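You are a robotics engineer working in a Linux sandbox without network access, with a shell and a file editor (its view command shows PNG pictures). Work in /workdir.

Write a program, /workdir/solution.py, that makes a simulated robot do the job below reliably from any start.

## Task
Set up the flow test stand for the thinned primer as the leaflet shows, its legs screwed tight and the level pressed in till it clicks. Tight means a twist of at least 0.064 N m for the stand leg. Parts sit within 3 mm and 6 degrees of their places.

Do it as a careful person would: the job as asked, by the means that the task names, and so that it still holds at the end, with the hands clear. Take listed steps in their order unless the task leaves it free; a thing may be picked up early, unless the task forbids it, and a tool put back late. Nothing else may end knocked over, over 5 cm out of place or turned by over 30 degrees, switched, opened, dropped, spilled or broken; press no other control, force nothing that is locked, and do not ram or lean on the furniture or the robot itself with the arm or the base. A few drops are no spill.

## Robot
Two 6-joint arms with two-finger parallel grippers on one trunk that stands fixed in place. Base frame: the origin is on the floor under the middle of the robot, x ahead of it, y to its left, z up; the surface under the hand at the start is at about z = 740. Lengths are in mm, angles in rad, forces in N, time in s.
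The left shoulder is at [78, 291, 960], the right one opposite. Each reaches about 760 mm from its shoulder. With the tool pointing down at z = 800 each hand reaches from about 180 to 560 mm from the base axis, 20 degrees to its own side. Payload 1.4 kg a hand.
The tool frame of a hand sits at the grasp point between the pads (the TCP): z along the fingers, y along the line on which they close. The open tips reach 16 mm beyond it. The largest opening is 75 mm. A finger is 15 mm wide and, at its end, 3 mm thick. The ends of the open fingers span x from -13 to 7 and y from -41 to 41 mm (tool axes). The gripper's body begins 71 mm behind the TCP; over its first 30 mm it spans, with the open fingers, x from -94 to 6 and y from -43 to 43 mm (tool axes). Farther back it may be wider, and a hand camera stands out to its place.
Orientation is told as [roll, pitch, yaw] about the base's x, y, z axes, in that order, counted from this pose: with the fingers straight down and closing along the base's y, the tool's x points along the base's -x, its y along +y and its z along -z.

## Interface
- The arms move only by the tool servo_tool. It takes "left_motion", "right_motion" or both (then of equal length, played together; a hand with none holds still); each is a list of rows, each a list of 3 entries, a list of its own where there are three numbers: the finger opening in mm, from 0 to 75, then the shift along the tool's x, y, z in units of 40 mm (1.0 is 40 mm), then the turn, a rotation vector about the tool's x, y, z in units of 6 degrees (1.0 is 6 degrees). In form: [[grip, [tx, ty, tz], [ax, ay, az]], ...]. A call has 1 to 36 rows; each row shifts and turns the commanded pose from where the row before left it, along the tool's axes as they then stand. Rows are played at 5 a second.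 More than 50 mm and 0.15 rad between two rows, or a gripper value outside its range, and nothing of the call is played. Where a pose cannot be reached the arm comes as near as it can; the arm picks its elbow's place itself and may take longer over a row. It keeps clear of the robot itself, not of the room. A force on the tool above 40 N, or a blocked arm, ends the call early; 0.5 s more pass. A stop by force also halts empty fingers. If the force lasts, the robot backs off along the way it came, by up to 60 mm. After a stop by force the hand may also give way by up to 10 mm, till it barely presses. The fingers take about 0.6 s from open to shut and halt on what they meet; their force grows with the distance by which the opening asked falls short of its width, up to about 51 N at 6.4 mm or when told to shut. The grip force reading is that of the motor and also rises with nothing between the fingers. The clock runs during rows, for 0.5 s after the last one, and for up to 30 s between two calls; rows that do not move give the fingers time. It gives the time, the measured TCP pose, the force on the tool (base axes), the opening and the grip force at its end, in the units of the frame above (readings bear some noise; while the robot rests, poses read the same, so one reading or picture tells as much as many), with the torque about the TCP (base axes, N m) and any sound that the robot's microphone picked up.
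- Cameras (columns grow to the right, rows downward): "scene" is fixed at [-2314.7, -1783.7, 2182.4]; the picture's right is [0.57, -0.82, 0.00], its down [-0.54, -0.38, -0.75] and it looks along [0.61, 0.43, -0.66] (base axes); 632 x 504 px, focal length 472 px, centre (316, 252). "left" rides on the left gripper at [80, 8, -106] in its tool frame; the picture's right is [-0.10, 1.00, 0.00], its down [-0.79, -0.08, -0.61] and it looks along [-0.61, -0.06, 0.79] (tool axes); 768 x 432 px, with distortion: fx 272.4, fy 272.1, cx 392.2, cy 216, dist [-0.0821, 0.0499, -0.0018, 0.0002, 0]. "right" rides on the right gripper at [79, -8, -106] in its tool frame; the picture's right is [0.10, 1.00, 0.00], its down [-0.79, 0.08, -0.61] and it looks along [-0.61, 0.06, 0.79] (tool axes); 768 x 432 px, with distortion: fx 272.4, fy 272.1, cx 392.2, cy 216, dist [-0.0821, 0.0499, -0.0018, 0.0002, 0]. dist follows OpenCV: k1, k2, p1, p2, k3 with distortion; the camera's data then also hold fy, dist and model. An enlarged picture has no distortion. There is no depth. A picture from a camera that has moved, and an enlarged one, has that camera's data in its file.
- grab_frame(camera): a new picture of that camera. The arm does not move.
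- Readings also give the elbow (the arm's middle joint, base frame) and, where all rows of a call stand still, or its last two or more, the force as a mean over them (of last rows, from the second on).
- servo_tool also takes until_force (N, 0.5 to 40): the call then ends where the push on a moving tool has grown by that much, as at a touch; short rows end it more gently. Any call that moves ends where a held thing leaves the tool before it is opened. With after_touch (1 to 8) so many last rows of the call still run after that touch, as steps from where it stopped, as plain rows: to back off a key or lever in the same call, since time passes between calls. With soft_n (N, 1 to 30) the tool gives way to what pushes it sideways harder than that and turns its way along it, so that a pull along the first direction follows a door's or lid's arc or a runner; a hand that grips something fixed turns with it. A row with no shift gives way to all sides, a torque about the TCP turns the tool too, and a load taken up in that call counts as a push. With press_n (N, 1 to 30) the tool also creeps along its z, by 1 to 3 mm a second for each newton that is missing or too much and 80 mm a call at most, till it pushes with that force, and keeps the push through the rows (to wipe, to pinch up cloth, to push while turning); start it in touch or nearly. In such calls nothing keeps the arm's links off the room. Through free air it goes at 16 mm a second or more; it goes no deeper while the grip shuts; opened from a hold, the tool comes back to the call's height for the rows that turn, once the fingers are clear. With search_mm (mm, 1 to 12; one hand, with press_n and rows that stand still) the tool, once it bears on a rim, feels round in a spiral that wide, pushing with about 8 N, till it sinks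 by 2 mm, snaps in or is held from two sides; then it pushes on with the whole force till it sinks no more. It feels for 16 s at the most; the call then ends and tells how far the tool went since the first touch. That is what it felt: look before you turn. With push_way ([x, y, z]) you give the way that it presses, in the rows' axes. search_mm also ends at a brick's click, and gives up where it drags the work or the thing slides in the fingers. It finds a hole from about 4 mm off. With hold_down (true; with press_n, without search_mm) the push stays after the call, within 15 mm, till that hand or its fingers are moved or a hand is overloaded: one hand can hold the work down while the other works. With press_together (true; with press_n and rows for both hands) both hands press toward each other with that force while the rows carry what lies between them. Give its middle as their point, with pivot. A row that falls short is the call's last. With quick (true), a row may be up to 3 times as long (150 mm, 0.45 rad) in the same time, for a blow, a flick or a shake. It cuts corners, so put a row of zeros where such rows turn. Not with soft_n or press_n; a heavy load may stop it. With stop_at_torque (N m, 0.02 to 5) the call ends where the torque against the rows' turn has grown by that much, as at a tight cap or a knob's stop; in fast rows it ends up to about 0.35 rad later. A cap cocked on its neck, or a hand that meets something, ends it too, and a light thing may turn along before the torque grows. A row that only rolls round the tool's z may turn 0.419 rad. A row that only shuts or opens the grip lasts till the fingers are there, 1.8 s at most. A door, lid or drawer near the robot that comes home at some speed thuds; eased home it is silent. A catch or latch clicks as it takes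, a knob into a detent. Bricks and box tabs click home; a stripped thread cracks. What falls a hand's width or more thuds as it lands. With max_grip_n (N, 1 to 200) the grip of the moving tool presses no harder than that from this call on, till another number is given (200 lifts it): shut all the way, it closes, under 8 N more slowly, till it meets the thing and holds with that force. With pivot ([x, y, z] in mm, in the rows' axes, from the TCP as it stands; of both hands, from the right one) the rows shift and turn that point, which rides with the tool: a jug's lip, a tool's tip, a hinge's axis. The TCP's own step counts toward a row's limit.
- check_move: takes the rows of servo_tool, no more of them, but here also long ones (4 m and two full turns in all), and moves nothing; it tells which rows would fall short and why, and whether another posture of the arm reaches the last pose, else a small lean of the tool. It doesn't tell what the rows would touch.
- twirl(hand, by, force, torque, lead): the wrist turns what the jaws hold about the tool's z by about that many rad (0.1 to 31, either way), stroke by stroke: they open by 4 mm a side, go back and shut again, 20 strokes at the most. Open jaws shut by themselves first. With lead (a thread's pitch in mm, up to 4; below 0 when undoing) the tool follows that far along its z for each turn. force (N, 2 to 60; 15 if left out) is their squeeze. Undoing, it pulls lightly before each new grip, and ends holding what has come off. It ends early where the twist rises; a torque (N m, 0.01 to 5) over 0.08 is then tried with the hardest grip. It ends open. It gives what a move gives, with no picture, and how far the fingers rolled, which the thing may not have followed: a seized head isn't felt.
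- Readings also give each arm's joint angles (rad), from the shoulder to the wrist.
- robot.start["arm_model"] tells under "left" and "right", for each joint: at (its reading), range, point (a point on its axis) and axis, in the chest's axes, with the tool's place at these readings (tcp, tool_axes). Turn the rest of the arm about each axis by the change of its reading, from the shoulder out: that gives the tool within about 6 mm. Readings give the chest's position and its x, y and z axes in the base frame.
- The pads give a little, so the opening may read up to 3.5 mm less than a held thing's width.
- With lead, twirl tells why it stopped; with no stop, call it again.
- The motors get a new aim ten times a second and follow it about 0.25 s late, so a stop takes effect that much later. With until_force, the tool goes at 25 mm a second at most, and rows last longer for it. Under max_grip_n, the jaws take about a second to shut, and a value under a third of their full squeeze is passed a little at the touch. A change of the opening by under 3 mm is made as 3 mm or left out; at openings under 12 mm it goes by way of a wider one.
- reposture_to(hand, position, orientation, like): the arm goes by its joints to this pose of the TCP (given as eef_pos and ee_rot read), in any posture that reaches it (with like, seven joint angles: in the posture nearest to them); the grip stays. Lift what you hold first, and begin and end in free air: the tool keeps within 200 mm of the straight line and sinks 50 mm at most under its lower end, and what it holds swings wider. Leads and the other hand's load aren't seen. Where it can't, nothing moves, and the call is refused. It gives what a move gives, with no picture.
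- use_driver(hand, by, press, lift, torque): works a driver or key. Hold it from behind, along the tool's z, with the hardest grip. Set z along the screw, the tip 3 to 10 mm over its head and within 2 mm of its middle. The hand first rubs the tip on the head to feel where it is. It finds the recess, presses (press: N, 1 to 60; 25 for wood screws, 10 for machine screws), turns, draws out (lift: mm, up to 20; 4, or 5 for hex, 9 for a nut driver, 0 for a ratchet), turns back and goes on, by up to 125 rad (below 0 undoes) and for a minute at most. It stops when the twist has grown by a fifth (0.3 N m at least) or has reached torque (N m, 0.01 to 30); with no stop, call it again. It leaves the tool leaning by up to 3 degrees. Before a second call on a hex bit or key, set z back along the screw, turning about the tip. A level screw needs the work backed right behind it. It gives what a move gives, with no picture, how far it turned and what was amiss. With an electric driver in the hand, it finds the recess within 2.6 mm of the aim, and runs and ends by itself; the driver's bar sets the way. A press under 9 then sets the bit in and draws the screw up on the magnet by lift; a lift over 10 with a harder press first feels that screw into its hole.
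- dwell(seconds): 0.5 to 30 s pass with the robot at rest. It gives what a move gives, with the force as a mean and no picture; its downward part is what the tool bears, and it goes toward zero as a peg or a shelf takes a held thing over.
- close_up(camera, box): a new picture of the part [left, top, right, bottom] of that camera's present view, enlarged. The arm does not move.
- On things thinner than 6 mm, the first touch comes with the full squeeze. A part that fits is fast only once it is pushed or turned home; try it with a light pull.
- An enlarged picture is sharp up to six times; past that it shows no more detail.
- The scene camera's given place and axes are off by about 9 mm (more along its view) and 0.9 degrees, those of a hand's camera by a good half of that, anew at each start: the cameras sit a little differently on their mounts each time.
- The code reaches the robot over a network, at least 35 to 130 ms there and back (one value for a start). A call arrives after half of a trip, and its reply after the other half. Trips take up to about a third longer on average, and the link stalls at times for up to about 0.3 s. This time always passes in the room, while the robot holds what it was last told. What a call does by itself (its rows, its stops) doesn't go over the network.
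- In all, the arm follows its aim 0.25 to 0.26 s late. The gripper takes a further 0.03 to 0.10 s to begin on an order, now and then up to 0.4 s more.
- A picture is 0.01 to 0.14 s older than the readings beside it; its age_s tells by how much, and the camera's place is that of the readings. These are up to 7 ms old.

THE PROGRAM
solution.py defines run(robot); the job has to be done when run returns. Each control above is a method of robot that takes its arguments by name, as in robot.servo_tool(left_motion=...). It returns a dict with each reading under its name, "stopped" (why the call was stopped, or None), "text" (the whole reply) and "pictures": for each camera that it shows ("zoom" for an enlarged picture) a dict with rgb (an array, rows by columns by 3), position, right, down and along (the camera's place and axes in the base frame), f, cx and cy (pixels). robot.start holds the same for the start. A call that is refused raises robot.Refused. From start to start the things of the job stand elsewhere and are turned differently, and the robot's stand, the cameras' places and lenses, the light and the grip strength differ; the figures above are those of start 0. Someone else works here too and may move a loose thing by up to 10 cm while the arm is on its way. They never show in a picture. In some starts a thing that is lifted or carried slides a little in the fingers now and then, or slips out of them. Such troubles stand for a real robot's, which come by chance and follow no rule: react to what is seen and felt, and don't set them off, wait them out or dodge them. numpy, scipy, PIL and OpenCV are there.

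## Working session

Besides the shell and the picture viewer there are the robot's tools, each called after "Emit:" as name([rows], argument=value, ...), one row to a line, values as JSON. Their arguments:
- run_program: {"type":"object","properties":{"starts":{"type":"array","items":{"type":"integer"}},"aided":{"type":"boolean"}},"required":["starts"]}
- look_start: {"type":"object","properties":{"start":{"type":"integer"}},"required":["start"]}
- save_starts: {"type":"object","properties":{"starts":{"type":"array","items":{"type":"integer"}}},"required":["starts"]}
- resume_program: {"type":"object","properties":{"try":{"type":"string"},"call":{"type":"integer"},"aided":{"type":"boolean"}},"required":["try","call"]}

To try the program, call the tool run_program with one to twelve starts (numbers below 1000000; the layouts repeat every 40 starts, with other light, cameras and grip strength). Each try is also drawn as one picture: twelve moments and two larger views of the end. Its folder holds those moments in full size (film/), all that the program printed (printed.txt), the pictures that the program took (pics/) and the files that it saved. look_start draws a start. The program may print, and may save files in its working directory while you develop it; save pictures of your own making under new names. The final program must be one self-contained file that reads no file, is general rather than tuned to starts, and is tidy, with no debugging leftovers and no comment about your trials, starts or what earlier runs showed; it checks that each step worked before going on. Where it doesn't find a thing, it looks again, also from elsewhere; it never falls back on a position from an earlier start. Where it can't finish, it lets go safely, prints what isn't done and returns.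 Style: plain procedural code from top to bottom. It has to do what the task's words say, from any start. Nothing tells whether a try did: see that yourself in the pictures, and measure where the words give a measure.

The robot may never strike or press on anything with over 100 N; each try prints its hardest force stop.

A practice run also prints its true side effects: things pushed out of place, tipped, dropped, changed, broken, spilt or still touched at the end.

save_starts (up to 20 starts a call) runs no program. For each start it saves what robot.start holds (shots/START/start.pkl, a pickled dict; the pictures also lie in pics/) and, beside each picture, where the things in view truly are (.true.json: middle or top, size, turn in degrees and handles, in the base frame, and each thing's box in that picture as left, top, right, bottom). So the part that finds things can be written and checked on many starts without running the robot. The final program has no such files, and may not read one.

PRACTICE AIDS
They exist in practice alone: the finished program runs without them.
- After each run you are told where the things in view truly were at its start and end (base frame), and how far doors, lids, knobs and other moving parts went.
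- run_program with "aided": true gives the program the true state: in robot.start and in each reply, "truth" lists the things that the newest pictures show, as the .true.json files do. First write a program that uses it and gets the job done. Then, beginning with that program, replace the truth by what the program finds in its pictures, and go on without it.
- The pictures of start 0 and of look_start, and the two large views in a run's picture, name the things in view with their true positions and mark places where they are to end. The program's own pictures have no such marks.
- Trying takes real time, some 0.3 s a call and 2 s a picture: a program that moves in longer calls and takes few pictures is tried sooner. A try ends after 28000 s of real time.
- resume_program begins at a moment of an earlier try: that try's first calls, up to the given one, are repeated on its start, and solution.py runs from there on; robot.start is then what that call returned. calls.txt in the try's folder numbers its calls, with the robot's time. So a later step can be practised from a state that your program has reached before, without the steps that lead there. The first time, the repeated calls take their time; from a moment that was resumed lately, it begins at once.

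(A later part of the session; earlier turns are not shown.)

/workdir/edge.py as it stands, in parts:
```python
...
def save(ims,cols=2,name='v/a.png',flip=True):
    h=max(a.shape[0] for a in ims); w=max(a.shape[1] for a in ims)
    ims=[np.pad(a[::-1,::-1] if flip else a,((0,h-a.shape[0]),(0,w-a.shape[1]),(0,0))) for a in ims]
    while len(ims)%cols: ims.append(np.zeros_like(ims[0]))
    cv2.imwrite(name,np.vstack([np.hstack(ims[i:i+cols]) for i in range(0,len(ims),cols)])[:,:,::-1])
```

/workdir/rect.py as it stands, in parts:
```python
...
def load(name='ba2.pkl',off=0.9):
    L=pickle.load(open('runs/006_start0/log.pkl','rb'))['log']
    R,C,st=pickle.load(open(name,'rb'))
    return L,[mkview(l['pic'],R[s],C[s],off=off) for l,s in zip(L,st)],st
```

```bash
cd /workdir; cat edge.py solids.py geo.py
```

```text
import pickle,cv2,numpy as np
from scipy.spatial.transform import Rotation as Rot
np.set_printoptions(precision=2,suppress=True,linewidth=200)
def rotm(v): return cv2.Rodrigues(np.asarray(v,float))[0]
def mkview(p,R=None,C=None,off=0.5):
    if R is None:
        U,_,V=np.linalg.svd(np.c_[p['right'],p['down'],p['along']]); R=U@V; C=p['position']
    return dict(rgb=p['rgb'],im=cv2.GaussianBlur(np.sqrt(p['rgb'].astype(np.float32)+4),(0,0),0.7),R=R,C=np.array(C,float),f=np.array([p['f'],p.get('fy',p['f'])]),c=np.array([p['cx'],p['cy']])-off,dist=np.array(p.get('dist',np.zeros(5)),float))
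def pc(v,Q):
    z=np.maximum(Q[:,2],1); x=Q[:,0]/z; y=Q[:,1]/z
    k1,k2,p1,p2,k3=v['dist']; r2=x*x+y*y; k=1+r2*(k1+r2*(k2+r2*k3))
    return np.c_[x*k+2*p1*x*y+p2*(r2+2*x*x), y*k+p1*(r2+2*y*y)+2*p2*x*y]*v['f']+v['c']
def pr(v,P): return pc(v,(np.atleast_2d(P)-v['C'])@v['R'])
def rays(v,uv):
    K=np.array([[v['f'][0],0,v['c'][0]],[0,v['f'][1],v['c'][1]],[0,0,1]])
    n=cv2.undistortPointsIter(np.atleast_2d(np.array(uv,float))[:,None],K,v['dist'],None,None,(3,30,1e-9))[:,0]
    return np.c_[n,np.ones(len(n))]@v['R'].T
def onz(v,uv,z):
    d=rays(v,uv); return v['C']+d*((z-v['C'][2])/d[:,2:])
def circle(c,r,n=48,a0=0,a1=2*np.pi):
    a=a0+(a1-a0)*(np.arange(n)+.5)/n
    return np.c_[c[0]+r*np.cos(a),c[1]+r*np.sin(a),np.full(n,c[2]),-np.sin(a),np.cos(a),0*a]
def line(a,b,n=20):
    a=np.array(a,float);b=np.array(b,float); t=(np.arange(n)+.5)/n
    return np.c_[a+(b-a)*t[:,None],np.tile((b-a)/np.linalg.norm(b-a),(n,1))]
def search(v,uv,nr,W,K=3):
    t=np.arange(-W-1,W+1.01,0.5); tg=nr[:,::-1]*[1,-1]
    pro=0
    for s in (-1,0,1):
        xy=(uv[:,None]+t[None,:,None]*nr[:,None]+s*tg[:,None]).astype(np.float32)
        pro=pro+cv2.remap(v['im'],xy[...,0],xy[...,1],cv2.INTER_LINEAR,borderMode=cv2.BORDER_REPLICATE)
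    g=np.linalg.norm(pro[:,2:]-pro[:,:-2],axis=2)/3
    m=g[:,1:-1]; pk=np.where((m>g[:,:-2])&(m>=g[:,2:]),m,0)
    i=np.argsort(-pk,axis=1)[:,:K]; r=np.arange(len(uv))[:,None]
    a,b,c=g[r,i],g[r,i+1],g[r,i+2]
    return t[i+2]+0.25*(a-c)/np.minimum(a-2*b+c,-1e-6),pk[r,i]
def fit(fn,x,views,sig,Ws=(8,5,3,2,2),gmin=0.25,x0=None,verbose=False):
    # fn(x,i,v) -> N x 6 points and tangents in the camera's axes
    x=np.array(x,float); sig=np.array(sig,float); x0=x.copy() if x0 is None else x0
    for W in Ws:
        D=[]
        for i,v in enumerate(views):
            E=fn(x,i,v); uv=pc(v,E[:,:3]); tg=pc(v,E[:,:3]+0.1*E[:,3:])-uv; ln=np.linalg.norm(tg,axis=1)+1e-9
            h,w=v['im'].shape[:2]
            ok=np.isfinite(uv).all(1)&(E[:,2]>20)&(uv>3).all(1)&(uv<[w-4,h-4]).all(1)
            if not ok.any(): continue
            nr=(tg/ln[:,None])[ok,::-1]*[1,-1]; uv=uv[ok]
            d,g=search(v,uv,nr,W)
            J=np.array([((pc(v,fn(x+np.eye(len(x))[k]*sig[k]*1e-3,i,v)[ok,:3])-uv)*nr).sum(1)*1e3 for k in range(len(x))]).T
            D.append((np.nan_to_num(J),d,g,np.full(len(d),i)))
        J,d,g,vi=[np.concatenate(a) for a in zip(*D)]
        dx=np.zeros(len(x)); s=np.clip(g/gmin-1,0,None); s=s/(s+2)
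        for c in np.geomspace(W*0.7,max(0.6,W*0.25),6):
            e=d-(J@dx)[:,None]; w=s/(1+(e/c)**2)**2; j=w.argmax(1); r=np.arange(len(j)); w=w[r,j]/c**2*0.2
            H=J.T@(J*w[:,None])+np.eye(len(x))
            dx=np.linalg.solve(H,J.T@(w*d[r,j])-(x-x0)/sig)
        x=x+dx*sig
    good=(np.abs(e[r,j])<1)&(s[r,j]>0)
    if verbose: print('inl',good.mean().round(2),len(good),'rms',np.sqrt((e[r,j][good]**2).mean()).round(2))
    return x,np.sqrt(np.diag(np.linalg.inv(H)))*sig,good.mean()
def tocam(v,E): return np.c_[(E[:,:3]-v['C'])@v['R'],E[:,3:]@v['R']]
def draw(v,E,s=1,col=(0,255,0),im=None):
    a=cv2.resize(v['rgb'],None,fx=s,fy=s,interpolation=cv2.INTER_CUBIC) if im is None else im
    Q=tocam(v,E); uv=pc(v,Q[:,:3])[Q[:,2]>20]
    for u in uv:
        if np.isfinite(u).all() and np.abs(u).max()<5000: cv2.circle(a,tuple(np.round(((u+.5)*s-.5)*16).astype(int)),10,col,-1,cv2.LINE_AA,4)
    return a
def save(ims,cols=2,name='v/a.png',flip=True):
    h=max(a.shape[0] for a in ims); w=max(a.shape[1] for a in ims)
    ims=[np.pad(a[::-1,::-1] if flip else a,((0,h-a.shape[0]),(0,w-a.shape[1]),(0,0))) for a in ims]
    while len(ims)%cols: ims.append(np.zeros_like(ims[0]))
    cv2.imwrite(name,np.vstack([np.hstack(ims[i:i+cols]) for i in range(0,len(ims),cols)])[:,:,::-1])
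from edge import *
def box(x0,x1,y0,y1,z0,z1): return dict(lo=np.array([x0,y0,z0],float),hi=np.array([x1,y1,z1],float))
def lathe(x,y,prof): return dict(at=np.array([x,y,0.]),prof=np.array(prof,float))
def outline(s,eye,n=None):
    # all edge samples of one solid in its frame
    if 'lo' in s:
        out=[]; lo,hi=s['lo'],s['hi']
        for a in range(3):
            b,c=(a+1)%3,(a+2)%3
            for u in (lo,hi):
                for w in (lo,hi):
                    p=lo.copy(); p[b]=u[b]; p[c]=w[c]; q=p.copy(); q[a]=hi[a]
                    out.append(line(p,q,s['n'][a]))
        return np.vstack(out)
    e=eye-s['at']; d=np.hypot(e[0],e[1]); az=np.arctan2(e[1],e[0]); out=[]
    for (r,z),n in zip(s['prof'],s['n']):
        if n: out.append(circle(s['at']+[0,0,z],r,n))
    for (r0,z0),(r1,z1),m in zip(s['prof'],s['prof'][1:],s['m']):
        if m:
            c=(r0+(r1-r0)/(z1-z0)*(e[2]-z0))/d
            for sg in (1,-1):
                a=az+sg*np.arccos(np.clip(c,-1,1)); u=np.array([np.cos(a),np.sin(a),0])
                out.append(line(s['at']+u*r0+[0,0,z0],s['at']+u*r1+[0,0,z1],m)*(1 if abs(c)<1 else np.nan))
    return np.vstack(out)
def counts(s,step=4):
    if 'lo' in s: s['n']=np.maximum(1,((s['hi']-s['lo'])/step)).astype(int)
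    else:
        s['n']=[0 if r<.5 else int(max(10,6.3*r/step)) for r,z in s['prof']]
        s['m']=[int(abs(b[1]-a[1])/step*1.5) for a,b in zip(s['prof'],s['prof'][1:])]
    return s
def hides(s,eye,P):
    d=eye-P; t0=0.4/np.linalg.norm(d,axis=1)
    if 'lo' in s:
        a=(s['lo']+.03-P)/d; b=(s['hi']-.03-P)/d
        return np.maximum(np.minimum(a,b).max(1),t0*.1)<np.minimum(np.maximum(a,b).min(1),1)
    P=P-s['at']; hit=np.zeros(len(P),bool)
    for (r0,z0),(r1,z1) in zip(s['prof'],s['prof'][1:]):
        if abs(z1-z0)<1e-6:
            t=(z0-P[:,2])/d[:,2]; r=np.hypot(*(P[:,:2]+t[:,None]*d[:,:2]).T)
            hit|=(t>t0)&(t<1)&(r>min(r0,r1))&(r<max(r0,r1))
        else:
            k=(r1-r0)/(z1-z0); r=r0+k*(P[:,2]-z0); kd=k*d[:,2]
            A=(d[:,:2]**2).sum(1)-kd*kd; B=(P[:,:2]*d[:,:2]).sum(1)-r*kd; C=(P[:,:2]**2).sum(1)-r*r
            q=np.sqrt(B*B-A*C)
            for t in ((-B+q)/A,(-B-q)/A):
                z=P[:,2]+t*d[:,2]; hit|=(t>t0)&(t<1)&(z>min(z0,z1))&(z<max(z0,z1))
    return hit
np.seterr(all='ignore')
from solids import *
from kin import Arm,IDX,pose
import sys,os
G=dict(pz=752,px0=415,px1=555,py0=-142,py1=78,sx0=425,sx1=545,sy0=-132,sy1=68,sr=3.5,sz=752.8,
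 cx=480,cy=0,ro=32,ri=27,rz=758,rc=29,rz2=756,
 ax=533,bx=457,by=48.5,stz=763,str=3,
 kx0=451.5,kx1=519.5,ky0=-130,ky1=-78,kz=758,kw=3,kl=11,
 tz=746,tx0=294,tx1=558,ty0=111,ty1=269,ti=7.5,
 ux0=295,ux1=558,uy0=-284,uy1=-196,
 vx0=291,vx1=594,vy0=-625,vy1=-420,
 b1x=515,b1y=-240,b1w=34,b1z=790,b1r=27,b2x=410,b2y=-240,b2w=29,b2z=758,b2r=22.3,b3x=330,b3y=-240,b3w=18,b3z=757,b3r=4.8,
 gz=766,gz0=758,gr=25,ghr=4.6,gax=543,gbx=467,gby=48.5,gsx=442,gsr=11,gsz=769,gsi=4.2,
 lsz=858,lkz=830,lr=7.5,lkr=9,lpr=4,lpc=2.7,lpz=868.5,lgz=758,pb=741,pt=751.5,tb=741,tt=745.8)
def scene(g):
    globals().update({k+'_':v for k,v in g.items()})
    S=[box(px0_,px1_,py0_,py1_,pb_,pt_),box(tx0_,tx1_,ty0_,ty1_,tb_,tt_),box(ux0_,ux1_,uy0_,uy1_,tb_,tt_),box(vx0_,vx1_,vy0_,vy1_,tb_,tt_)]
    for x in (sx0_,sx1_):
        for y in (sy0_,sy1_): S.append(lathe(x,y,[(sr_,sz_),(0,sz_)]))
    for x0,x1,y0,y1 in ((tx0_,tx1_,ty0_,ty1_),(ux0_,ux1_,uy0_,uy1_),(vx0_,vx1_,vy0_,vy1_)):
        for x in (x0+ti_,x1-ti_):
            for y in (y0+ti_,y1-ti_): S.append(lathe(x,y,[(sr_,tz_+sz_-pz_),(0,tz_+sz_-pz_)]))
    S.append(lathe(cx_,cy_,[(ro_,pz_),(ro_,rz_),(rc_,rz_),(ri_,rz2_),(ri_,pz_)]))
    for x,y in ((ax_,cy_),(bx_,cy_+by_),(bx_,cy_-by_)): S.append(lathe(x,y,[(str_,pz_),(str_,stz_-1.5),(str_-1,stz_),(0,stz_)]))
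    S+=[box(kx0_,kx1_,ky0_,ky0_+kw_,pz_,kz_),box(kx0_,kx1_,ky1_-kw_,ky1_,pz_,kz_)]
    for x in (kx0_,kx1_-kw_):
        S+=[box(x,x+kw_,ky0_+kw_,ky0_+kw_+kl_,pz_,kz_),box(x,x+kw_,ky1_-kw_-kl_,ky1_-kw_,pz_,kz_)]
    for x,y,w,z,r in ((b1x_,b1y_,b1w_,b1z_,b1r_),(b2x_,b2y_,b2w_,b2z_,b2r_),(b3x_,b3y_,b3w_,b3z_,b3r_)):
        S+=[box(x-w,x+w,y-w,y+w,tz_,z),lathe(x,y,[(r,z),(0,z)])]
    S.append(lathe(490,190,[(68,gz0_),(68,gz_),(gr_,gz_),(gr_,gz0_)]))
    for x,y in ((gax_,190),(gbx_,190+gby_),(gbx_,190-gby_)): S.append(lathe(x,y,[(ghr_,gz_),(0,gz_)]))
    S.append(lathe(gsx_,190,[(gsr_,gz_),(gsr_,gsz_),(gsi_,gsz_),(0,gsz_)]))
    for y in (140,190,240): S.append(lathe(330,y,[(lr_,746),(lr_,lgz_),(lr_,lkz_),(lkr_,lkz_),(lkr_,lsz_),(lpr_,lsz_),(lpr_,lpz_),(lpc_,870),(0,870)]))
    return S
def fingermask(v,h):
    # crude: the two dark finger triangles and the body, in normalised coordinates
    pass
D=pickle.load(open('runs/008_start0/log.pkl','rb')); L=D['log'][9:]
D7=pickle.load(open('runs/007_start0/log.pkl','rb'))['log']
FM={}
for h,i in (('left',1),('right',13)):
    v=mkview(D7[i]['pic']); m=(v['rgb'].max(2)<70).astype(np.uint8); m=cv2.morphologyEx(m,cv2.MORPH_CLOSE,np.ones((9,9))); n,lab=cv2.connectedComponents(m); FM[h]=(v,cv2.dilate((lab==lab[420,384]).astype(np.uint8),np.ones((7,7))))
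arm=pickle.load(open('arm0.pkl','rb')); V=[]; st=[]; k=-1; Q=[]
for l in L:
    h=l['h']; A=Arm(D['start'],h); x,c,cR=arm[h]; q,_=A.ik(*pose(l['r'],h),l['qc']); p,Rr=A.fk(q+x[:6])
    if l['tag']!='z': k+=1; Q.append((h,q,l['qc']))
    st.append(k); v=mkview(l['pic'],Rr@rotm(x[9:12])@cR,p+Rr@(c+x[6:9])+x[12:15]); v['h']=h; V.append(v)
NS=k+1; keys=list(G); g=np.array([G[k] for k in keys],float)
if os.path.exists('geo.pkl'):
    G2,cams,_=pickle.load(open('geo.pkl','rb')); g=np.array([G2.get(k,G[k]) for k in keys],float)
    for v,s in zip(V,st): v['R'],v['C']=cams[s]
def edges(g,eye,S0):
    S=scene(dict(zip(keys,g)))
    for a,b in zip(S,S0): a['n']=b['n']; a['m']=b.get('m')
    return np.vstack([outline(s,eye) for s in S])
S0=[counts(s,3) for s in scene(G)]
def visible(v,g):
    E=edges(g,v['C'],S0); ok=np.isfinite(E).all(1); E=np.nan_to_num(E)
    for s in scene(dict(zip(keys,g))): ok&=~hides(s,v['C'],E[:,:3])
    Qc=tocam(v,E); uv=pc(v,Qc[:,:3]); h,w=v['im'].shape[:2]; ok&=(Qc[:,2]>20)&(uv>3).all(1)&(uv<[w-4,h-4]).all(1)
    f,m=FM[v['h']]; u2=np.clip(np.nan_to_num(pc(f,Qc[:,:3])),0,[m.shape[1]-1,m.shape[0]-1]).astype(int); ok&=m[u2[:,1],u2[:,0]]==0
    return E,ok
FREE='pb pt tb tt px0 px1 py0 py1 sx0 sx1 sy0 sy1 sr sz ti kz kw kl kx0 kx1 ky0 ky1 gz0 gsz gsr lgz lkz stz ro rz rz2'.split()
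if __name__=='__main__':
  for W,free in eval(sys.argv[1]):
    Ds=[]; dE={}
    for v,s in zip(V,st):
        E,ok=visible(v,g); E=E[ok]; Qc=tocam(v,E); uv=pc(v,Qc[:,:3]); tg=pc(v,Qc[:,:3]+.1*Qc[:,3:])-uv; nr=(tg/np.linalg.norm(tg,axis=1)[:,None])[:,::-1]*[1,-1]
        Wv=W*(v['f'][0]/265)**.5; d,gr=search(v,uv,nr,round(Wv))
        JP=np.array([((pr(v,E[:,:3]+1e-3*e)-uv)*nr).sum(1)*1e3 for e in np.eye(3)]).T
        if free and s not in dE:
            E0=edges(g,v['C'],S0)[:,:3]; dE={s:np.array([(edges(g+1e-3*e,v['C'],S0)[:,:3]-E0)*1e3 for e in np.eye(len(g))])}
        Jg=np.einsum('kni,ni->nk',np.nan_to_num(dE[s][:,ok]),JP) if free else np.zeros((len(E),len(g)))
        Ds.append((s,np.c_[-JP,np.cross(JP,E[:,:3]-v['C'])/200,Jg],d,gr))
    n=6*NS+len(g); dx=np.zeros(n)
    for c in np.geomspace(W*.7,max(.5,W*.2),8):
        H=np.diag(np.r_[np.full(6*NS,.05),[.05 if k in FREE else 1e6 for k in keys]]); b=np.zeros(n); stat=[]
        for s,J,d,gr in Ds:
            ix=np.r_[6*s+np.arange(6),6*NS+np.arange(len(g))]; sc=np.clip(gr/.25-1,0,None); sc=sc/(sc+2)
            e=d-(J@dx[ix])[:,None]; w=sc/(1+(e/c)**2)**2; j=w.argmax(1); r=np.arange(len(j)); w=w[r,j]
            H[np.ix_(ix,ix)]+=J.T@(J*w[:,None]); b[ix]+=J.T@(w*d[r,j]); stat.append(((np.abs(e[r,j])<.7)&(sc[r,j]>0)).mean())
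        dx=np.linalg.solve(H,b)
    for v,s in zip(V,st): v['C']=v['C']+dx[6*s:6*s+3]; v['R']=rotm(dx[6*s+3:6*s+6]/200)@v['R']
    g=g+dx[6*NS:]; print(W,np.mean(stat),np.min(stat),np.abs(dx[:6*NS]).max())
  sd=np.sqrt(np.diag(np.linalg.inv(H)))[6*NS:]
  print('  '.join('%s=%.2f(%.2f)'%a for a in zip(keys,g,sd))); print(np.array(stat))
  pickle.dump((dict(zip(keys,g)),{s:(v['R'],v['C']) for v,s in zip(V,st)},Q),open('geo.pkl','wb'))
```

View /workdir/start0/pics/000_right.png

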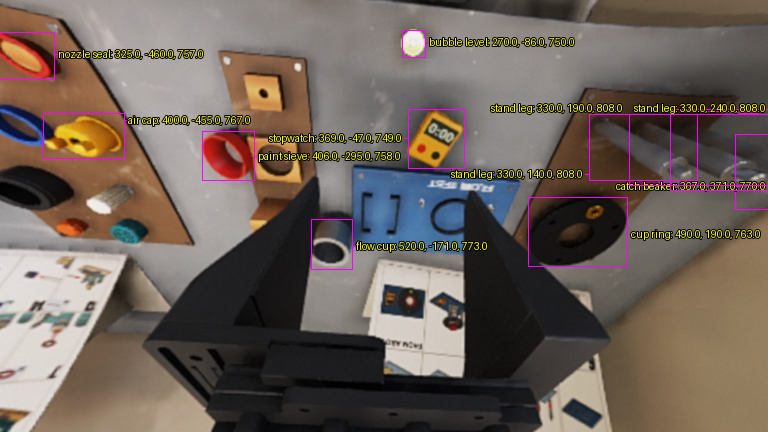

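View /workdir/start0/pics/000_left.png

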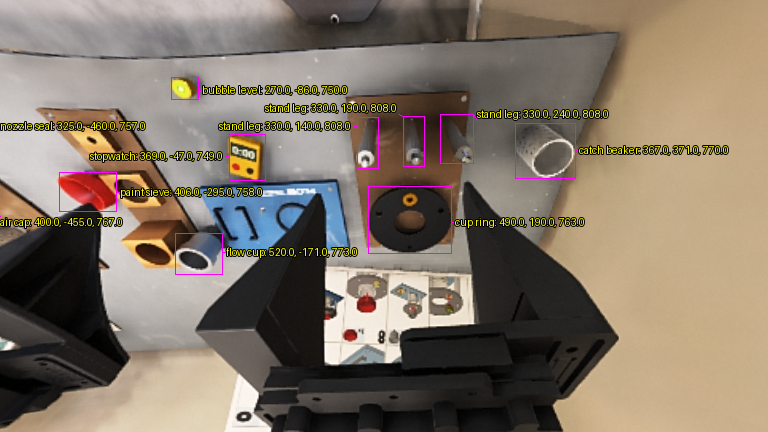

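```bash
cd /workdir; cat showlog.py; cat armfit1.py; python3 -c "
import pickle
for r in ('004','005','006','007','008'):
    try:
        d=pickle.load(open('runs/%s_start0/log.pkl'%r,'rb'))
        print(r,[(i,l['h'][0],l['tag'],l['pic']['rgb'].shape[:2],round(l['pic']['f'])) for i,l in enumerate(d['log'])])
    except Exception as e: print(r,e)
"; cat shots/0/pics/*right*.true.json | head -80; ls shots/0 shots/0/pics
```

```text
import sys,pickle,cv2,numpy as np
# showlog.py run cols scale idx...
L=pickle.load(open(sys.argv[1]+'/log.pkl','rb'))['log']; cols=int(sys.argv[2]); sc=float(sys.argv[3])
if len(sys.argv)==4:
    for i,l in enumerate(L): print(i,l['h'],l['tag'],l['r'][l['h']+'_eef_pos'],l['r'][l['h']+'_ee_rot'],round(l['pic']['f']))
    sys.exit()
ims=[]
for i in map(int,sys.argv[4:]):
    a=L[i]['pic']['rgb'][::-1,::-1,::-1]
    s=min(768/a.shape[1],432/a.shape[0])*sc
    a=cv2.resize(a,None,fx=s,fy=s,interpolation=cv2.INTER_AREA if s<1 else cv2.INTER_CUBIC)
    b=np.zeros((int(432*sc)+1,int(768*sc)+1,3),np.uint8); b[:a.shape[0],:a.shape[1]]=a[:b.shape[0],:b.shape[1]]
    cv2.putText(b,'%d %s'%(i,L[i]['tag']),(3,14),0,0.5,(0,255,255),1)
    ims.append(b)
while len(ims)%cols: ims.append(np.zeros_like(ims[0]))
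cv2.imwrite('v/a.png',np.vstack([np.hstack(ims[i:i+cols]) for i in range(0,len(ims),cols)]))
from edge import *
from kin import Arm,IDX,pose
from scipy.optimize import least_squares
D=pickle.load(open('runs/008_start0/log.pkl','rb')); L=D['log']
G,cams,Q=pickle.load(open('geo.pkl','rb')); arm0=pickle.load(open('arm0.pkl','rb')); out={}
for h in ('left','right'):
    A=Arm(D['start'],h); _,c,cR=arm0[h]
    obs=[(q,qc,*cams[s]) for s,(hh,q,qc) in enumerate(Q) if hh==h]
    def grav(q):
        p,R,pts,axs=A.fk(q,True); com=[(pts[1]+pts[2])/2,(pts[2]+pts[3])/2,pts[4],p+R@[-43,0,-110]]; m=[1.4,1.0,.8,.8]; first=[1,2,3,5]
        return np.array([sum(np.cross(cc-pts[j],[0,0,-9.81e-3*mm])@axs[j] for cc,mm,f in zip(com,m,first) if j<=f) for j in range(6)])
    for mode in ('off','grav','grav+bl','scale','all'):
        def res(x):
            e=[]
            for q,qc,Rc,Cc in obs:
                qq=q+x[:6]
                if 'grav' in mode or mode=='all': qq=qq+x[15:21]*grav(q)
                if 'bl' in mode or mode=='all': qq=qq+x[21:27]*np.sign(qc-q)
                if mode in('scale','all'): qq=qq+x[27:33]*(q-A.q0)
                p,Rr=A.fk(qq); e.append(np.r_[p+Rr@(c+x[6:9])+x[12:15]-Cc,200*Rot.from_matrix(Rr@rotm(x[9:12])@cR@Rc.T).as_rotvec()])
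            res.e=np.array(e)
            return np.r_[np.ravel(e)*4,x/np.r_[[.05]*6,5,5,5,.01,.01,.01,1,1,1,[.03]*6,[.01]*6,[.02]*6]]
        x=least_squares(res,np.zeros(33),loss='soft_l1').x; res(x); print(h,mode,np.degrees(x[:6]),x[6:9],np.degrees(x[9:12]),x[12:15],'\n   ',np.degrees(x[15:21]),np.degrees(x[21:27]),100*x[27:],'rms',np.sqrt((res.e**2).mean(0)))
        if mode=='grav': out[h]=x; print(res.e)
pickle.dump(out,open('arm1.pkl','wb'))
004 [Errno 2] No such file or directory: 'runs/004_start0/log.pkl'
005 [Errno 2] No such file or directory: 'runs/005_start0/log.pkl'
006 [(0, 'l', '', (432, 768), 272), (1, 'r', '', (432, 768), 272), (2, 'l', '', (432, 768), 272), (3, 'l', 'z', (435, 768), 676), (4, 'l', '', (432, 768), 272), (5, 'l', 'z', (435, 768), 676), (6, 'l', '', (432, 768), 272), (7, 'l', 'z', (435, 768), 528), (8, 'l', 'z', (435, 768), 1568), (9, 'l', '', (432, 768), 272), (10, 'l', 'z', (435, 768), 676), (11, 'l', '', (432, 768), 272), (12, 'l', 'z', (435, 768), 811), (13, 'l', '', (432, 768), 272), (14, 'l', 'z', (435, 768), 527), (15, 'l', 'z', (435, 768), 1624), (16, 'l', 'z', (435, 768), 1575), (17, 'l', '', (432, 768), 272), (18, 'l', '', (432, 768), 272), (19, 'l', '', (432, 768), 272), (20, 'l', 'z', (435, 768), 527), (21, 'l', 'z', (435, 768), 1616), (22, 'l', '', (432, 768), 272), (23, 'l', 'z', (435, 768), 528), (24, 'l', 'z', (435, 768), 1616), (25, 'l', 'z', (435, 768), 1582), (26, 'l', '', (432, 768), 272), (27, 'l', 'z', (435, 768), 1011), (28, 'l', '', (432, 768), 272), (29, 'l', 'z', (435, 768), 534), (30, 'l', 'z', (435, 768), 818), (31, 'r', '', (432, 768), 272), (32, 'r', '', (432, 768), 272), (33, 'r', 'z', (435, 768), 528), (34, 'r', '', (432, 768), 272), (35, 'r', 'z', (435, 768), 528), (36, 'r', 'z', (435, 768), 1558), (37, 'r',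 '', (432, 768), 272), (38, 'r', 'z', (435, 768), 676), (39, 'r', '', (432, 768), 272), (40, 'r', '', (432, 768), 272), (41, 'r', '', (432, 768), 272), (42, 'r', '', (432, 768), 272), (43, 'r', 'z', (435, 768), 1022), (44, 'r', '', (432, 768), 272), (45, 'r', 'z', (435, 768), 1007), (46, 'r', '', (432, 768), 272), (47, 'r', 'z', (435, 768), 1610), (48, 'r', '', (432, 768), 272), (49, 'r', 'z', (435, 768), 1555), (50, 'r', '', (432, 768), 272), (51, 'r', 'z', (435, 768), 1002), (52, 'r', '', (432, 768), 272), (53, 'r', 'z', (435, 768), 1019), (54, 'r', '', (432, 768), 272), (55, 'r', '', (432, 768), 272)]
007 [(0, 'l', '', (432, 768), 272), (1, 'l', 'z', (435, 768), 265), (2, 'l', 'z', (435, 768), 525), (3, 'l', 'z', (435, 768), 918), (4, 'l', 'z', (435, 768), 525), (5, 'l', 'z', (435, 768), 525), (6, 'l', 'z', (435, 768), 525), (7, 'l', 'z', (435, 768), 918), (8, 'l', 'z', (435, 768), 525), (9, 'l', '', (432, 768), 272), (10, 'l', 'z', (435, 768), 265), (11, 'l', 'z', (435, 768), 525), (12, 'r', '', (432, 768), 272), (13, 'r', 'z', (435, 768), 265), (14, 'r', 'z', (435, 768), 525), (15, 'r', 'z', (435, 768), 918), (16, 'r', 'z', (435, 768), 525), (17, 'r', 'z', (435, 768), 525), (18, 'r', 'z', (435, 768), 525), (19, 'r', 'z', (435, 768), 918), (20, 'r', 'z', (435, 768), 525), (21, 'r', '', (432, 768), 272), (22, 'r', 'z', (435, 768), 265), (23, 'r', 'z', (435, 768), 525), (24, 'l', '', (432, 768), 272), (25, 'l', 'z', (435, 768), 265), (26, 'l', '', (432, 768), 272), (27, 'l', 'z', (435, 768), 265), (28, 'l', '', (432, 768), 272), (29, 'l', 'z', (435, 768), 265), (30, 'l', '', (432, 768), 272), (31, 'l', 'z', (435, 768), 265), (32, 'l', '', (432, 768), 272), (33, 'l', 'z', (435, 768), 265), (34, 'l', '', (432, 768), 272), (35, 'l', 'z', (435, 768), 265), (36, 'l', '', (432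, 768), 272), (37, 'l', 'z', (435, 768), 265), (38, 'l', '', (432, 768), 272), (39, 'l', 'z', (435, 768), 265), (40, 'l', '', (432, 768), 272), (41, 'l', 'z', (435, 768), 265), (42, 'l', '', (432, 768), 272), (43, 'l', 'z', (435, 768), 265)]
008 [(0, 'l', '', (435, 768), 265), (1, 'l', 'z', (435, 768), 674), (2, 'l', 'z', (435, 768), 1594), (3, 'l', '', (435, 768), 265), (4, 'l', 'z', (435, 768), 674), (5, 'l', 'z', (435, 768), 1594), (6, 'l', '', (435, 768), 265), (7, 'l', 'z', (435, 768), 674), (8, 'l', 'z', (435, 768), 1594), (9, 'l', '', (435, 768), 265), (10, 'l', 'z', (435, 768), 528), (11, 'l', '', (435, 768), 265), (12, 'l', 'z', (435, 768), 528), (13, 'l', '', (435, 768), 265), (14, 'l', 'z', (435, 768), 528), (15, 'l', '', (435, 768), 265), (16, 'l', 'z', (435, 768), 527), (17, 'l', '', (435, 768), 265), (18, 'l', 'z', (435, 768), 676), (19, 'l', '', (435, 768), 265), (20, 'l', 'z', (435, 768), 527), (21, 'l', '', (435, 768), 265), (22, 'l', 'z', (435, 768), 529), (23, 'l', '', (435, 768), 265), (24, 'l', 'z', (435, 768), 527), (25, 'l', '', (435, 768), 265), (26, 'l', 'z', (435, 768), 527), (27, 'l', '', (435, 768), 265), (28, 'l', 'z', (435, 768), 527), (29, 'l', '', (435, 768), 265), (30, 'l', 'z', (435, 768), 526), (31, 'l', '', (435, 768), 265), (32, 'l', 'z', (435, 768), 676), (33, 'l', 'z', (435, 768), 1584), (34, 'l', 'z', (435, 768), 1022), (35, 'l', '', (435, 768), 265), (36, 'l', 'z', (435, 768), 527), (37, 'l', '', (435, 768), 265), (38, 'l', 'z', (435, 768), 528), (39, 'l', '', (435, 768), 265), (40, 'l', 'z', (435, 768), 1021), (41, 'l', '', (435, 768), 265), (42, 'l', 'z', (435, 768), 530), (43, 'l', 'z', (435, 768), 819), (44, 'l', '', (435, 768), 265), (45, 'l', 'z', (435, 768), 1028), (46, 'l', '', (435, 768), 265), (47, 'r', '', (435, 768), 265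), (48, 'r', 'z', (435, 768), 528), (49, 'r', '', (435, 768), 265), (50, 'r', 'z', (435, 768), 527), (51, 'r', '', (435, 768), 265), (52, 'r', 'z', (435, 768), 528), (53, 'r', '', (435, 768), 265), (54, 'r', 'z', (435, 768), 527), (55, 'r', '', (435, 768), 265), (56, 'r', 'z', (435, 768), 676), (57, 'r', '', (435, 768), 265), (58, 'r', 'z', (435, 768), 528), (59, 'r', '', (435, 768), 265), (60, 'r', 'z', (435, 768), 527), (61, 'r', '', (435, 768), 265), (62, 'r', 'z', (435, 768), 527), (63, 'r', '', (435, 768), 265), (64, 'r', 'z', (435, 768), 528), (65, 'r', '', (435, 768), 265), (66, 'r', 'z', (435, 768), 676), (67, 'r', '', (435, 768), 265), (68, 'r', 'z', (435, 768), 1024), (69, 'r', 'z', (435, 768), 676), (70, 'r', '', (435, 768), 265), (71, 'r', '', (435, 768), 265), (72, 'r', 'z', (435, 768), 527), (73, 'r', 'z', (435, 768), 1568), (74, 'r', 'z', (435, 768), 1596), (75, 'r', '', (435, 768), 265), (76, 'r', 'z', (435, 768), 527), (77, 'r', '', (435, 768), 265), (78, 'r', 'z', (435, 768), 528), (79, 'r', '', (435, 768), 265)]
{"time_s": 0.0, "things": [{"name": "catch beaker", "centre": [367.0, 371.0, 770.0], "size": [52.0, 52.0, 60.0], "yaw": -125.0, "tilt": 0, "foot_top_z": [740.0, 800.0], "box": [735, 134, 927, 209]}, {"name": "cup ring", "centre": [490.0, 190.0, 763.0], "size": [136.0, 136.0, 11.0], "yaw": -90.0, "tilt": 0, "foot_top_z": [758.0, 769.0], "box": [528, 197, 627, 266]}, {"name": "flow cup", "centre": [520.0, -171.0, 773.0], "size": [58.0, 58.0, 66.0], "yaw": 72.0, "tilt": 0, "foot_top_z": [740.0, 806.0], "box": [311, 219, 352, 269]}, {"name": "paint sieve", "centre": [406.0, -295.0, 758.0], "size": [58.0, 58.0, 28.0], "yaw": 61.0, "tilt": 13, "foot_top_z": [736.0, 781.0], "box": [202, 131, 254, 180]}, {"name": "stopwatch", "centre": [369.0, -47.0, 749.0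], "size": [44.0, 60.0, 18.0], "yaw": 68.0, "tilt": 0, "foot_top_z": [740.0, 758.0], "box": [408, 109, 464, 168]}, {"name": "stand leg", "centre": [330.0, 240.0, 808.0], "size": [18.0, 18.0, 124.0], "yaw": -90.0, "tilt": 0, "foot_top_z": [746.0, 870.0], "box": [670, 109, 870, 190]}, {"name": "stand leg", "centre": [330.0, 190.0, 808.0], "size": [18.0, 18.0, 124.0], "yaw": -90.0, "tilt": 0, "foot_top_z": [746.0, 870.0], "box": [629, 114, 772, 185]}, {"name": "stand leg", "centre": [330.0, 140.0, 808.0], "size": [18.0, 18.0, 124.0], "yaw": -90.0, "tilt": 0, "foot_top_z": [746.0, 870.0], "box": [589, 114, 697, 180]}, {"name": "bubble level", "centre": [270.0, -86.0, 750.0], "size": [22.0, 22.0, 21.0], "yaw": 101.0, "tilt": 0, "foot_top_z": [740.0, 761.0], "box": [402, 30, 425, 57]}, {"name": "air cap", "centre": [400.0, -455.0, 767.0], "size": [41.0, 40.0, 42.0], "yaw": -90.0, "tilt": 0, "foot_top_z": [746.0, 788.0], "box": [43, 113, 124, 158]}, {"name": "nozzle seal", "centre": [325.0, -460.0, 757.0], "size": [32.0, 30.0, 4.0], "yaw": -90.0, "tilt": 0, "foot_top_z": [755.0, 759.0], "box": [-13, 32, 54, 79]}]}shots/0:
pics
start.pkl

shots/0/pics:
000_left.json
000_left.png
000_left.true.json
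000_right.json
000_right.png
000_right.true.json
000_scene.json
000_scene.png
000_scene.true.json
```

```bash
cd /workdir; python3 showlog.py runs/006_start0 3 0.65 3 5 7 8 12 15 16 21 24 25 27 30 36 38 43 45 47 49; cp v/a.png v/b.png; python3 showlog.py runs/008_start0 3 0.65 33 34 40 43 45 66 68 69 73 74 76 78
```

```text
(no output)
```

View /workdir/v/b.png

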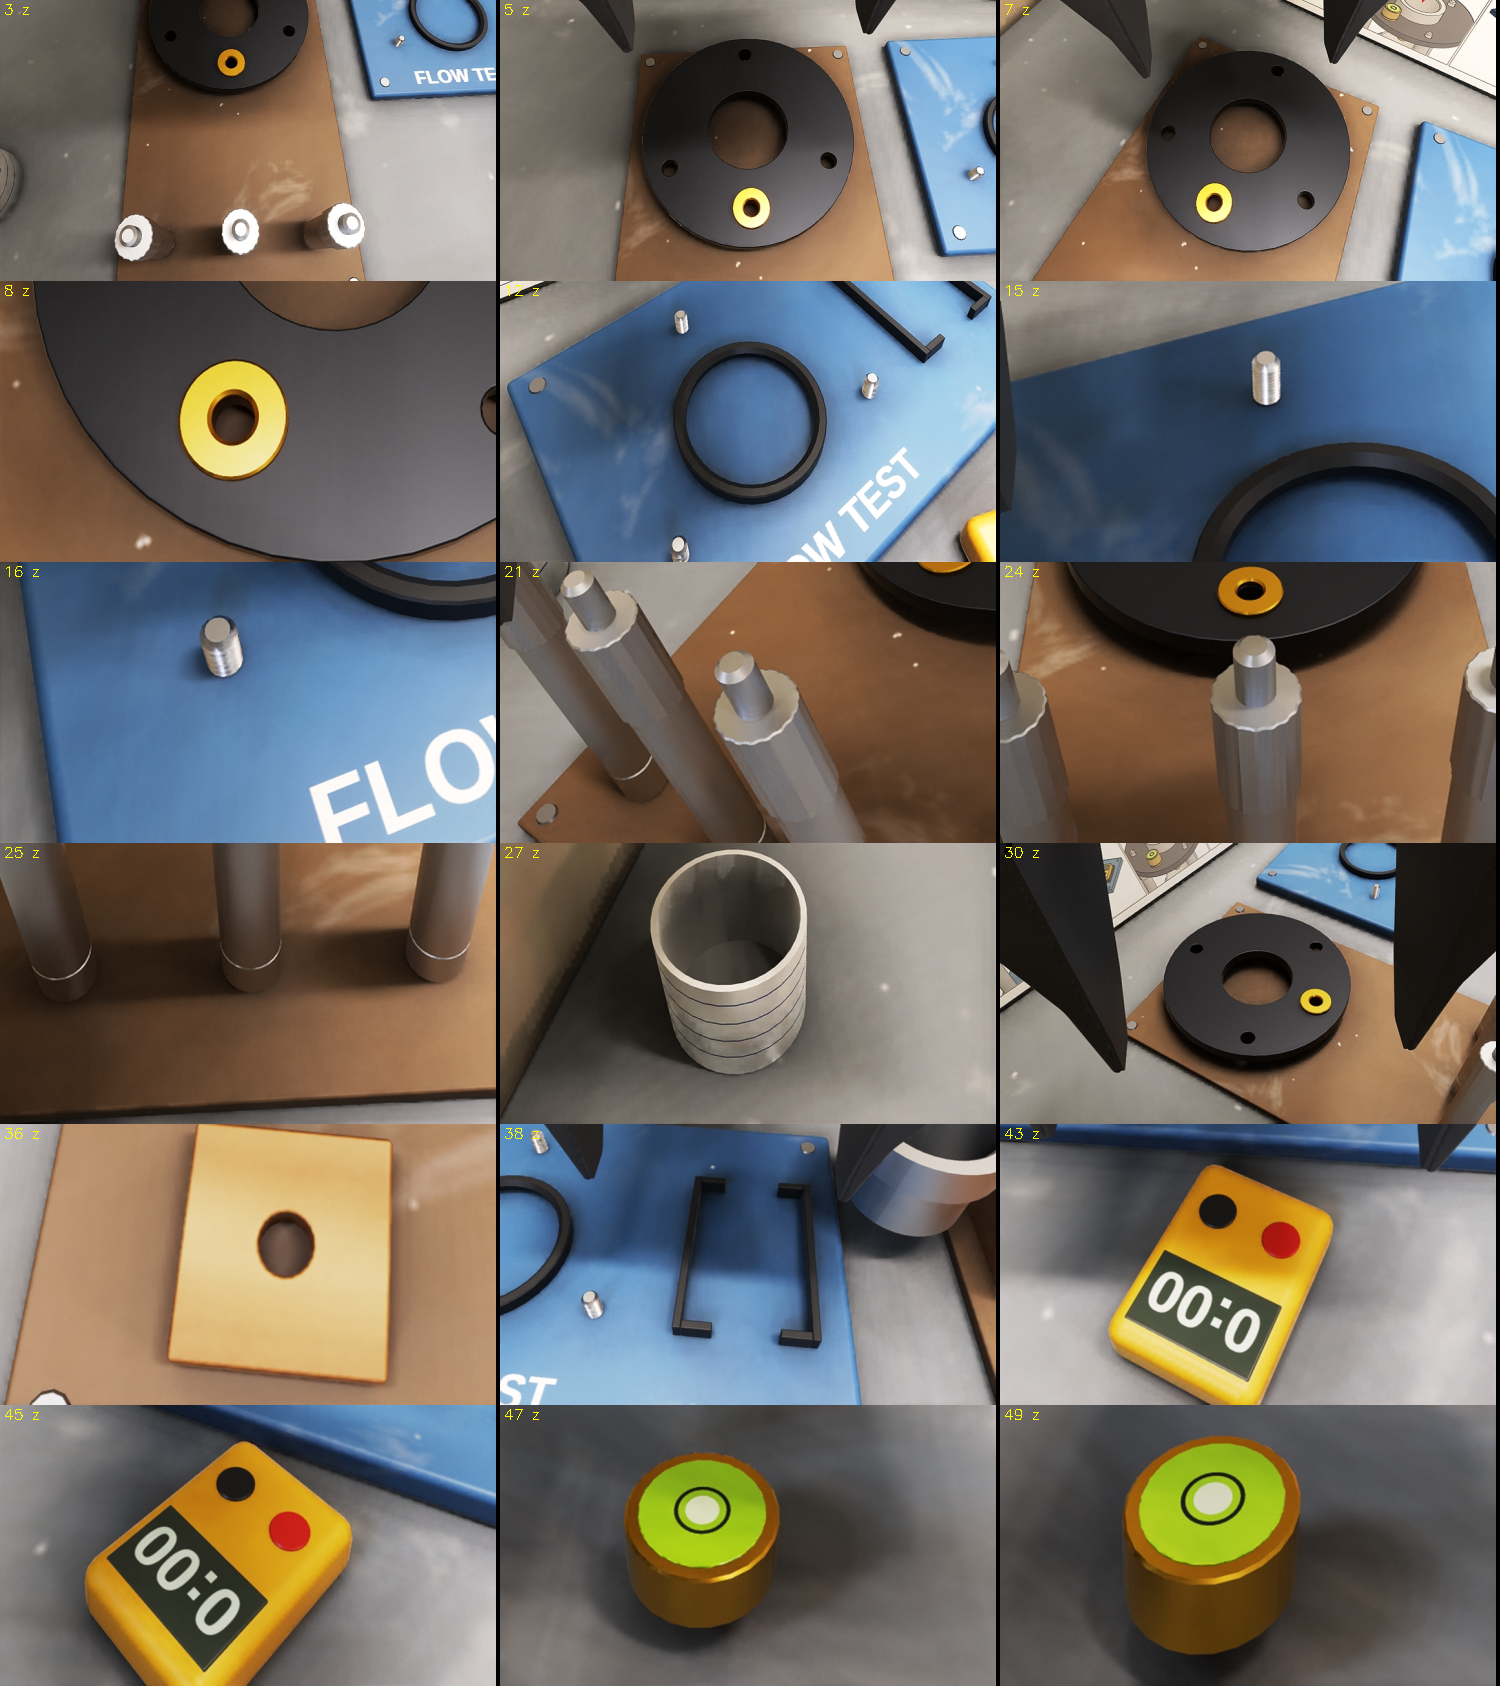

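View /workdir/v/a.png

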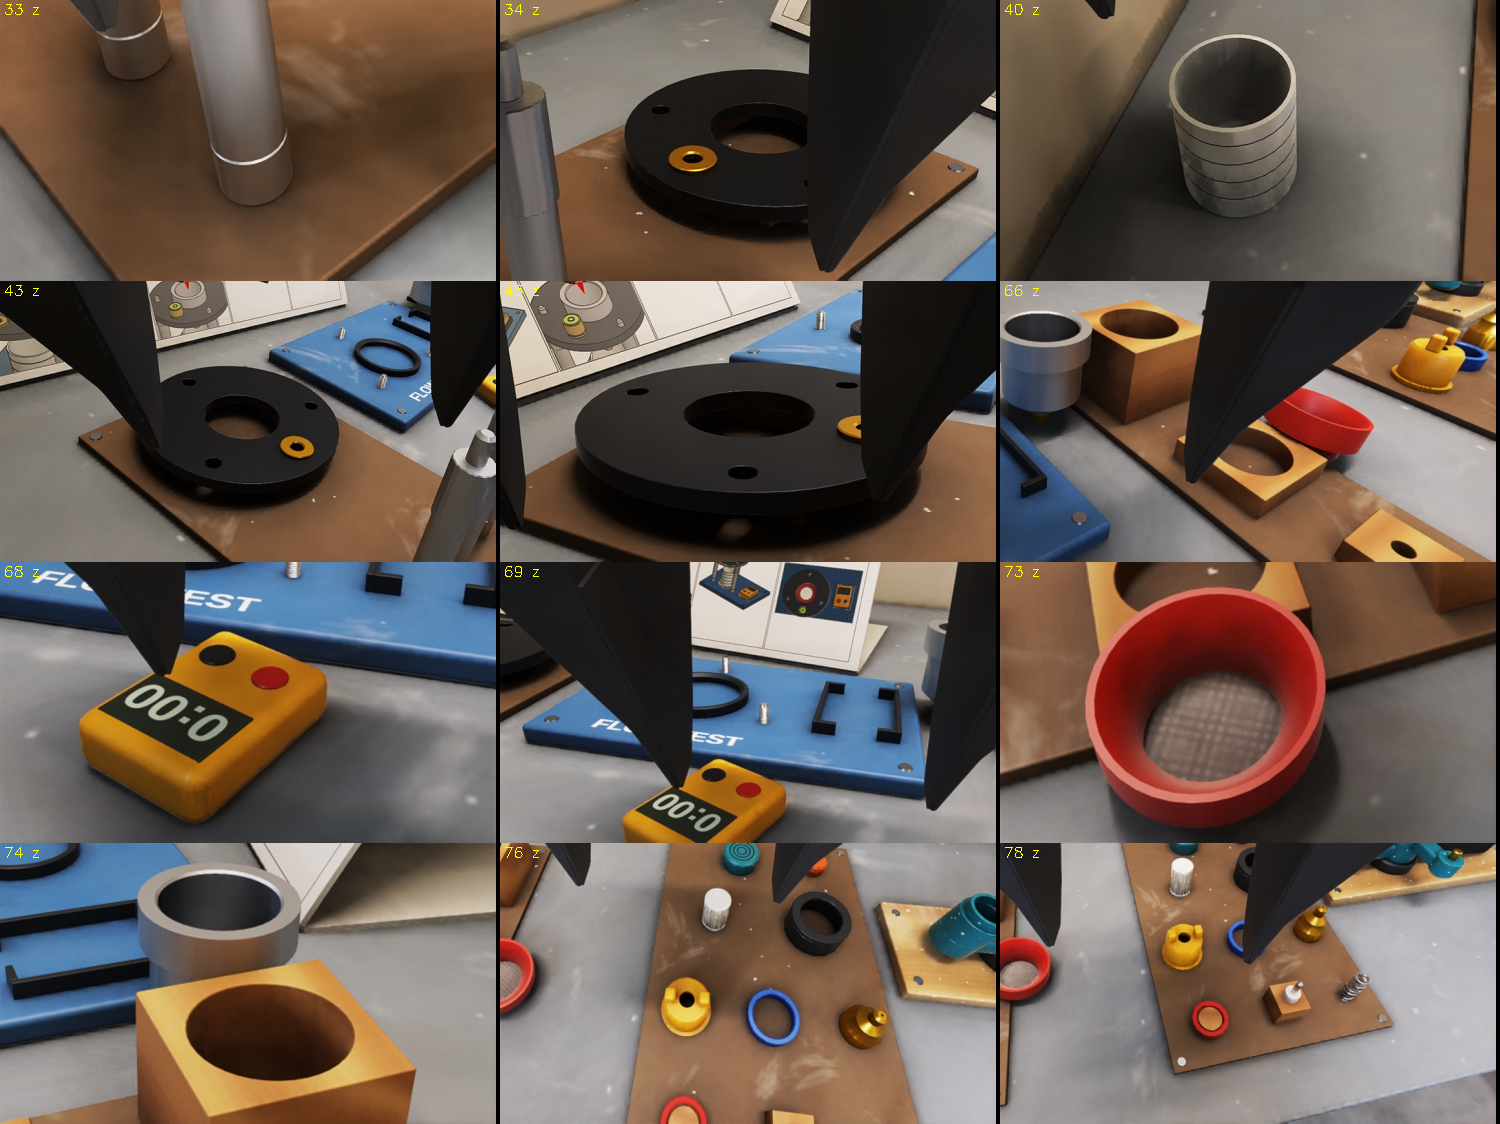

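```bash
cd /workdir; cat > fview.py <<'E'
from edge import *
L=pickle.load(open('runs/007_start0/log.pkl','rb'))['log']
for i in range(24): print(i,L[i]['h'],L[i]['r'][L[i]['h']+'_finger_gap'],round(L[i]['pic']['f']),round(L[i]['pic']['cx'],1),round(L[i]['pic']['cy'],1))
g=lambda a:(255*(a/255.)**0.45).astype(np.uint8)
save([g(L[i]['pic']['rgb']) for i in (1,3,7,10)],2)
L=pickle.load(open('runs/008_start0/log.pkl','rb'))['log']
save([g(L[i]['pic']['rgb']) for i in (1,2,4,5,7,8)],2,'v/b.png')
E
python3 fview.py
```

```text
0 left 75.0 272 392.2 216.0
1 left 75.0 265 389.7 216.5
2 left 75.0 525 400.5 152.4
3 left 75.0 918 384.7 227.3
4 left 60.0 525 400.5 152.4
5 left 40.0 525 400.5 152.4
6 left 20.0 525 400.5 152.4
7 left 20.0 918 384.7 227.3
8 left 8.0 525 400.5 152.4
9 left 0.0 272 392.2 216.0
10 left 0.0 265 389.7 216.5
11 left 0.0 525 400.5 152.4
12 right 75.0 272 392.2 216.0
13 right 75.0 265 389.7 216.5
14 right 75.0 525 400.5 152.4
15 right 75.0 918 384.7 227.3
16 right 60.0 525 400.5 152.4
17 right 40.0 525 400.5 152.4
18 right 20.0 525 400.5 152.4
19 right 20.0 918 384.7 227.3
20 right 8.0 525 400.5 152.4
21 right 0.0 272 392.2 216.0
22 right 0.0 265 389.7 216.5
23 right 0.0 525 400.5 152.4
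```

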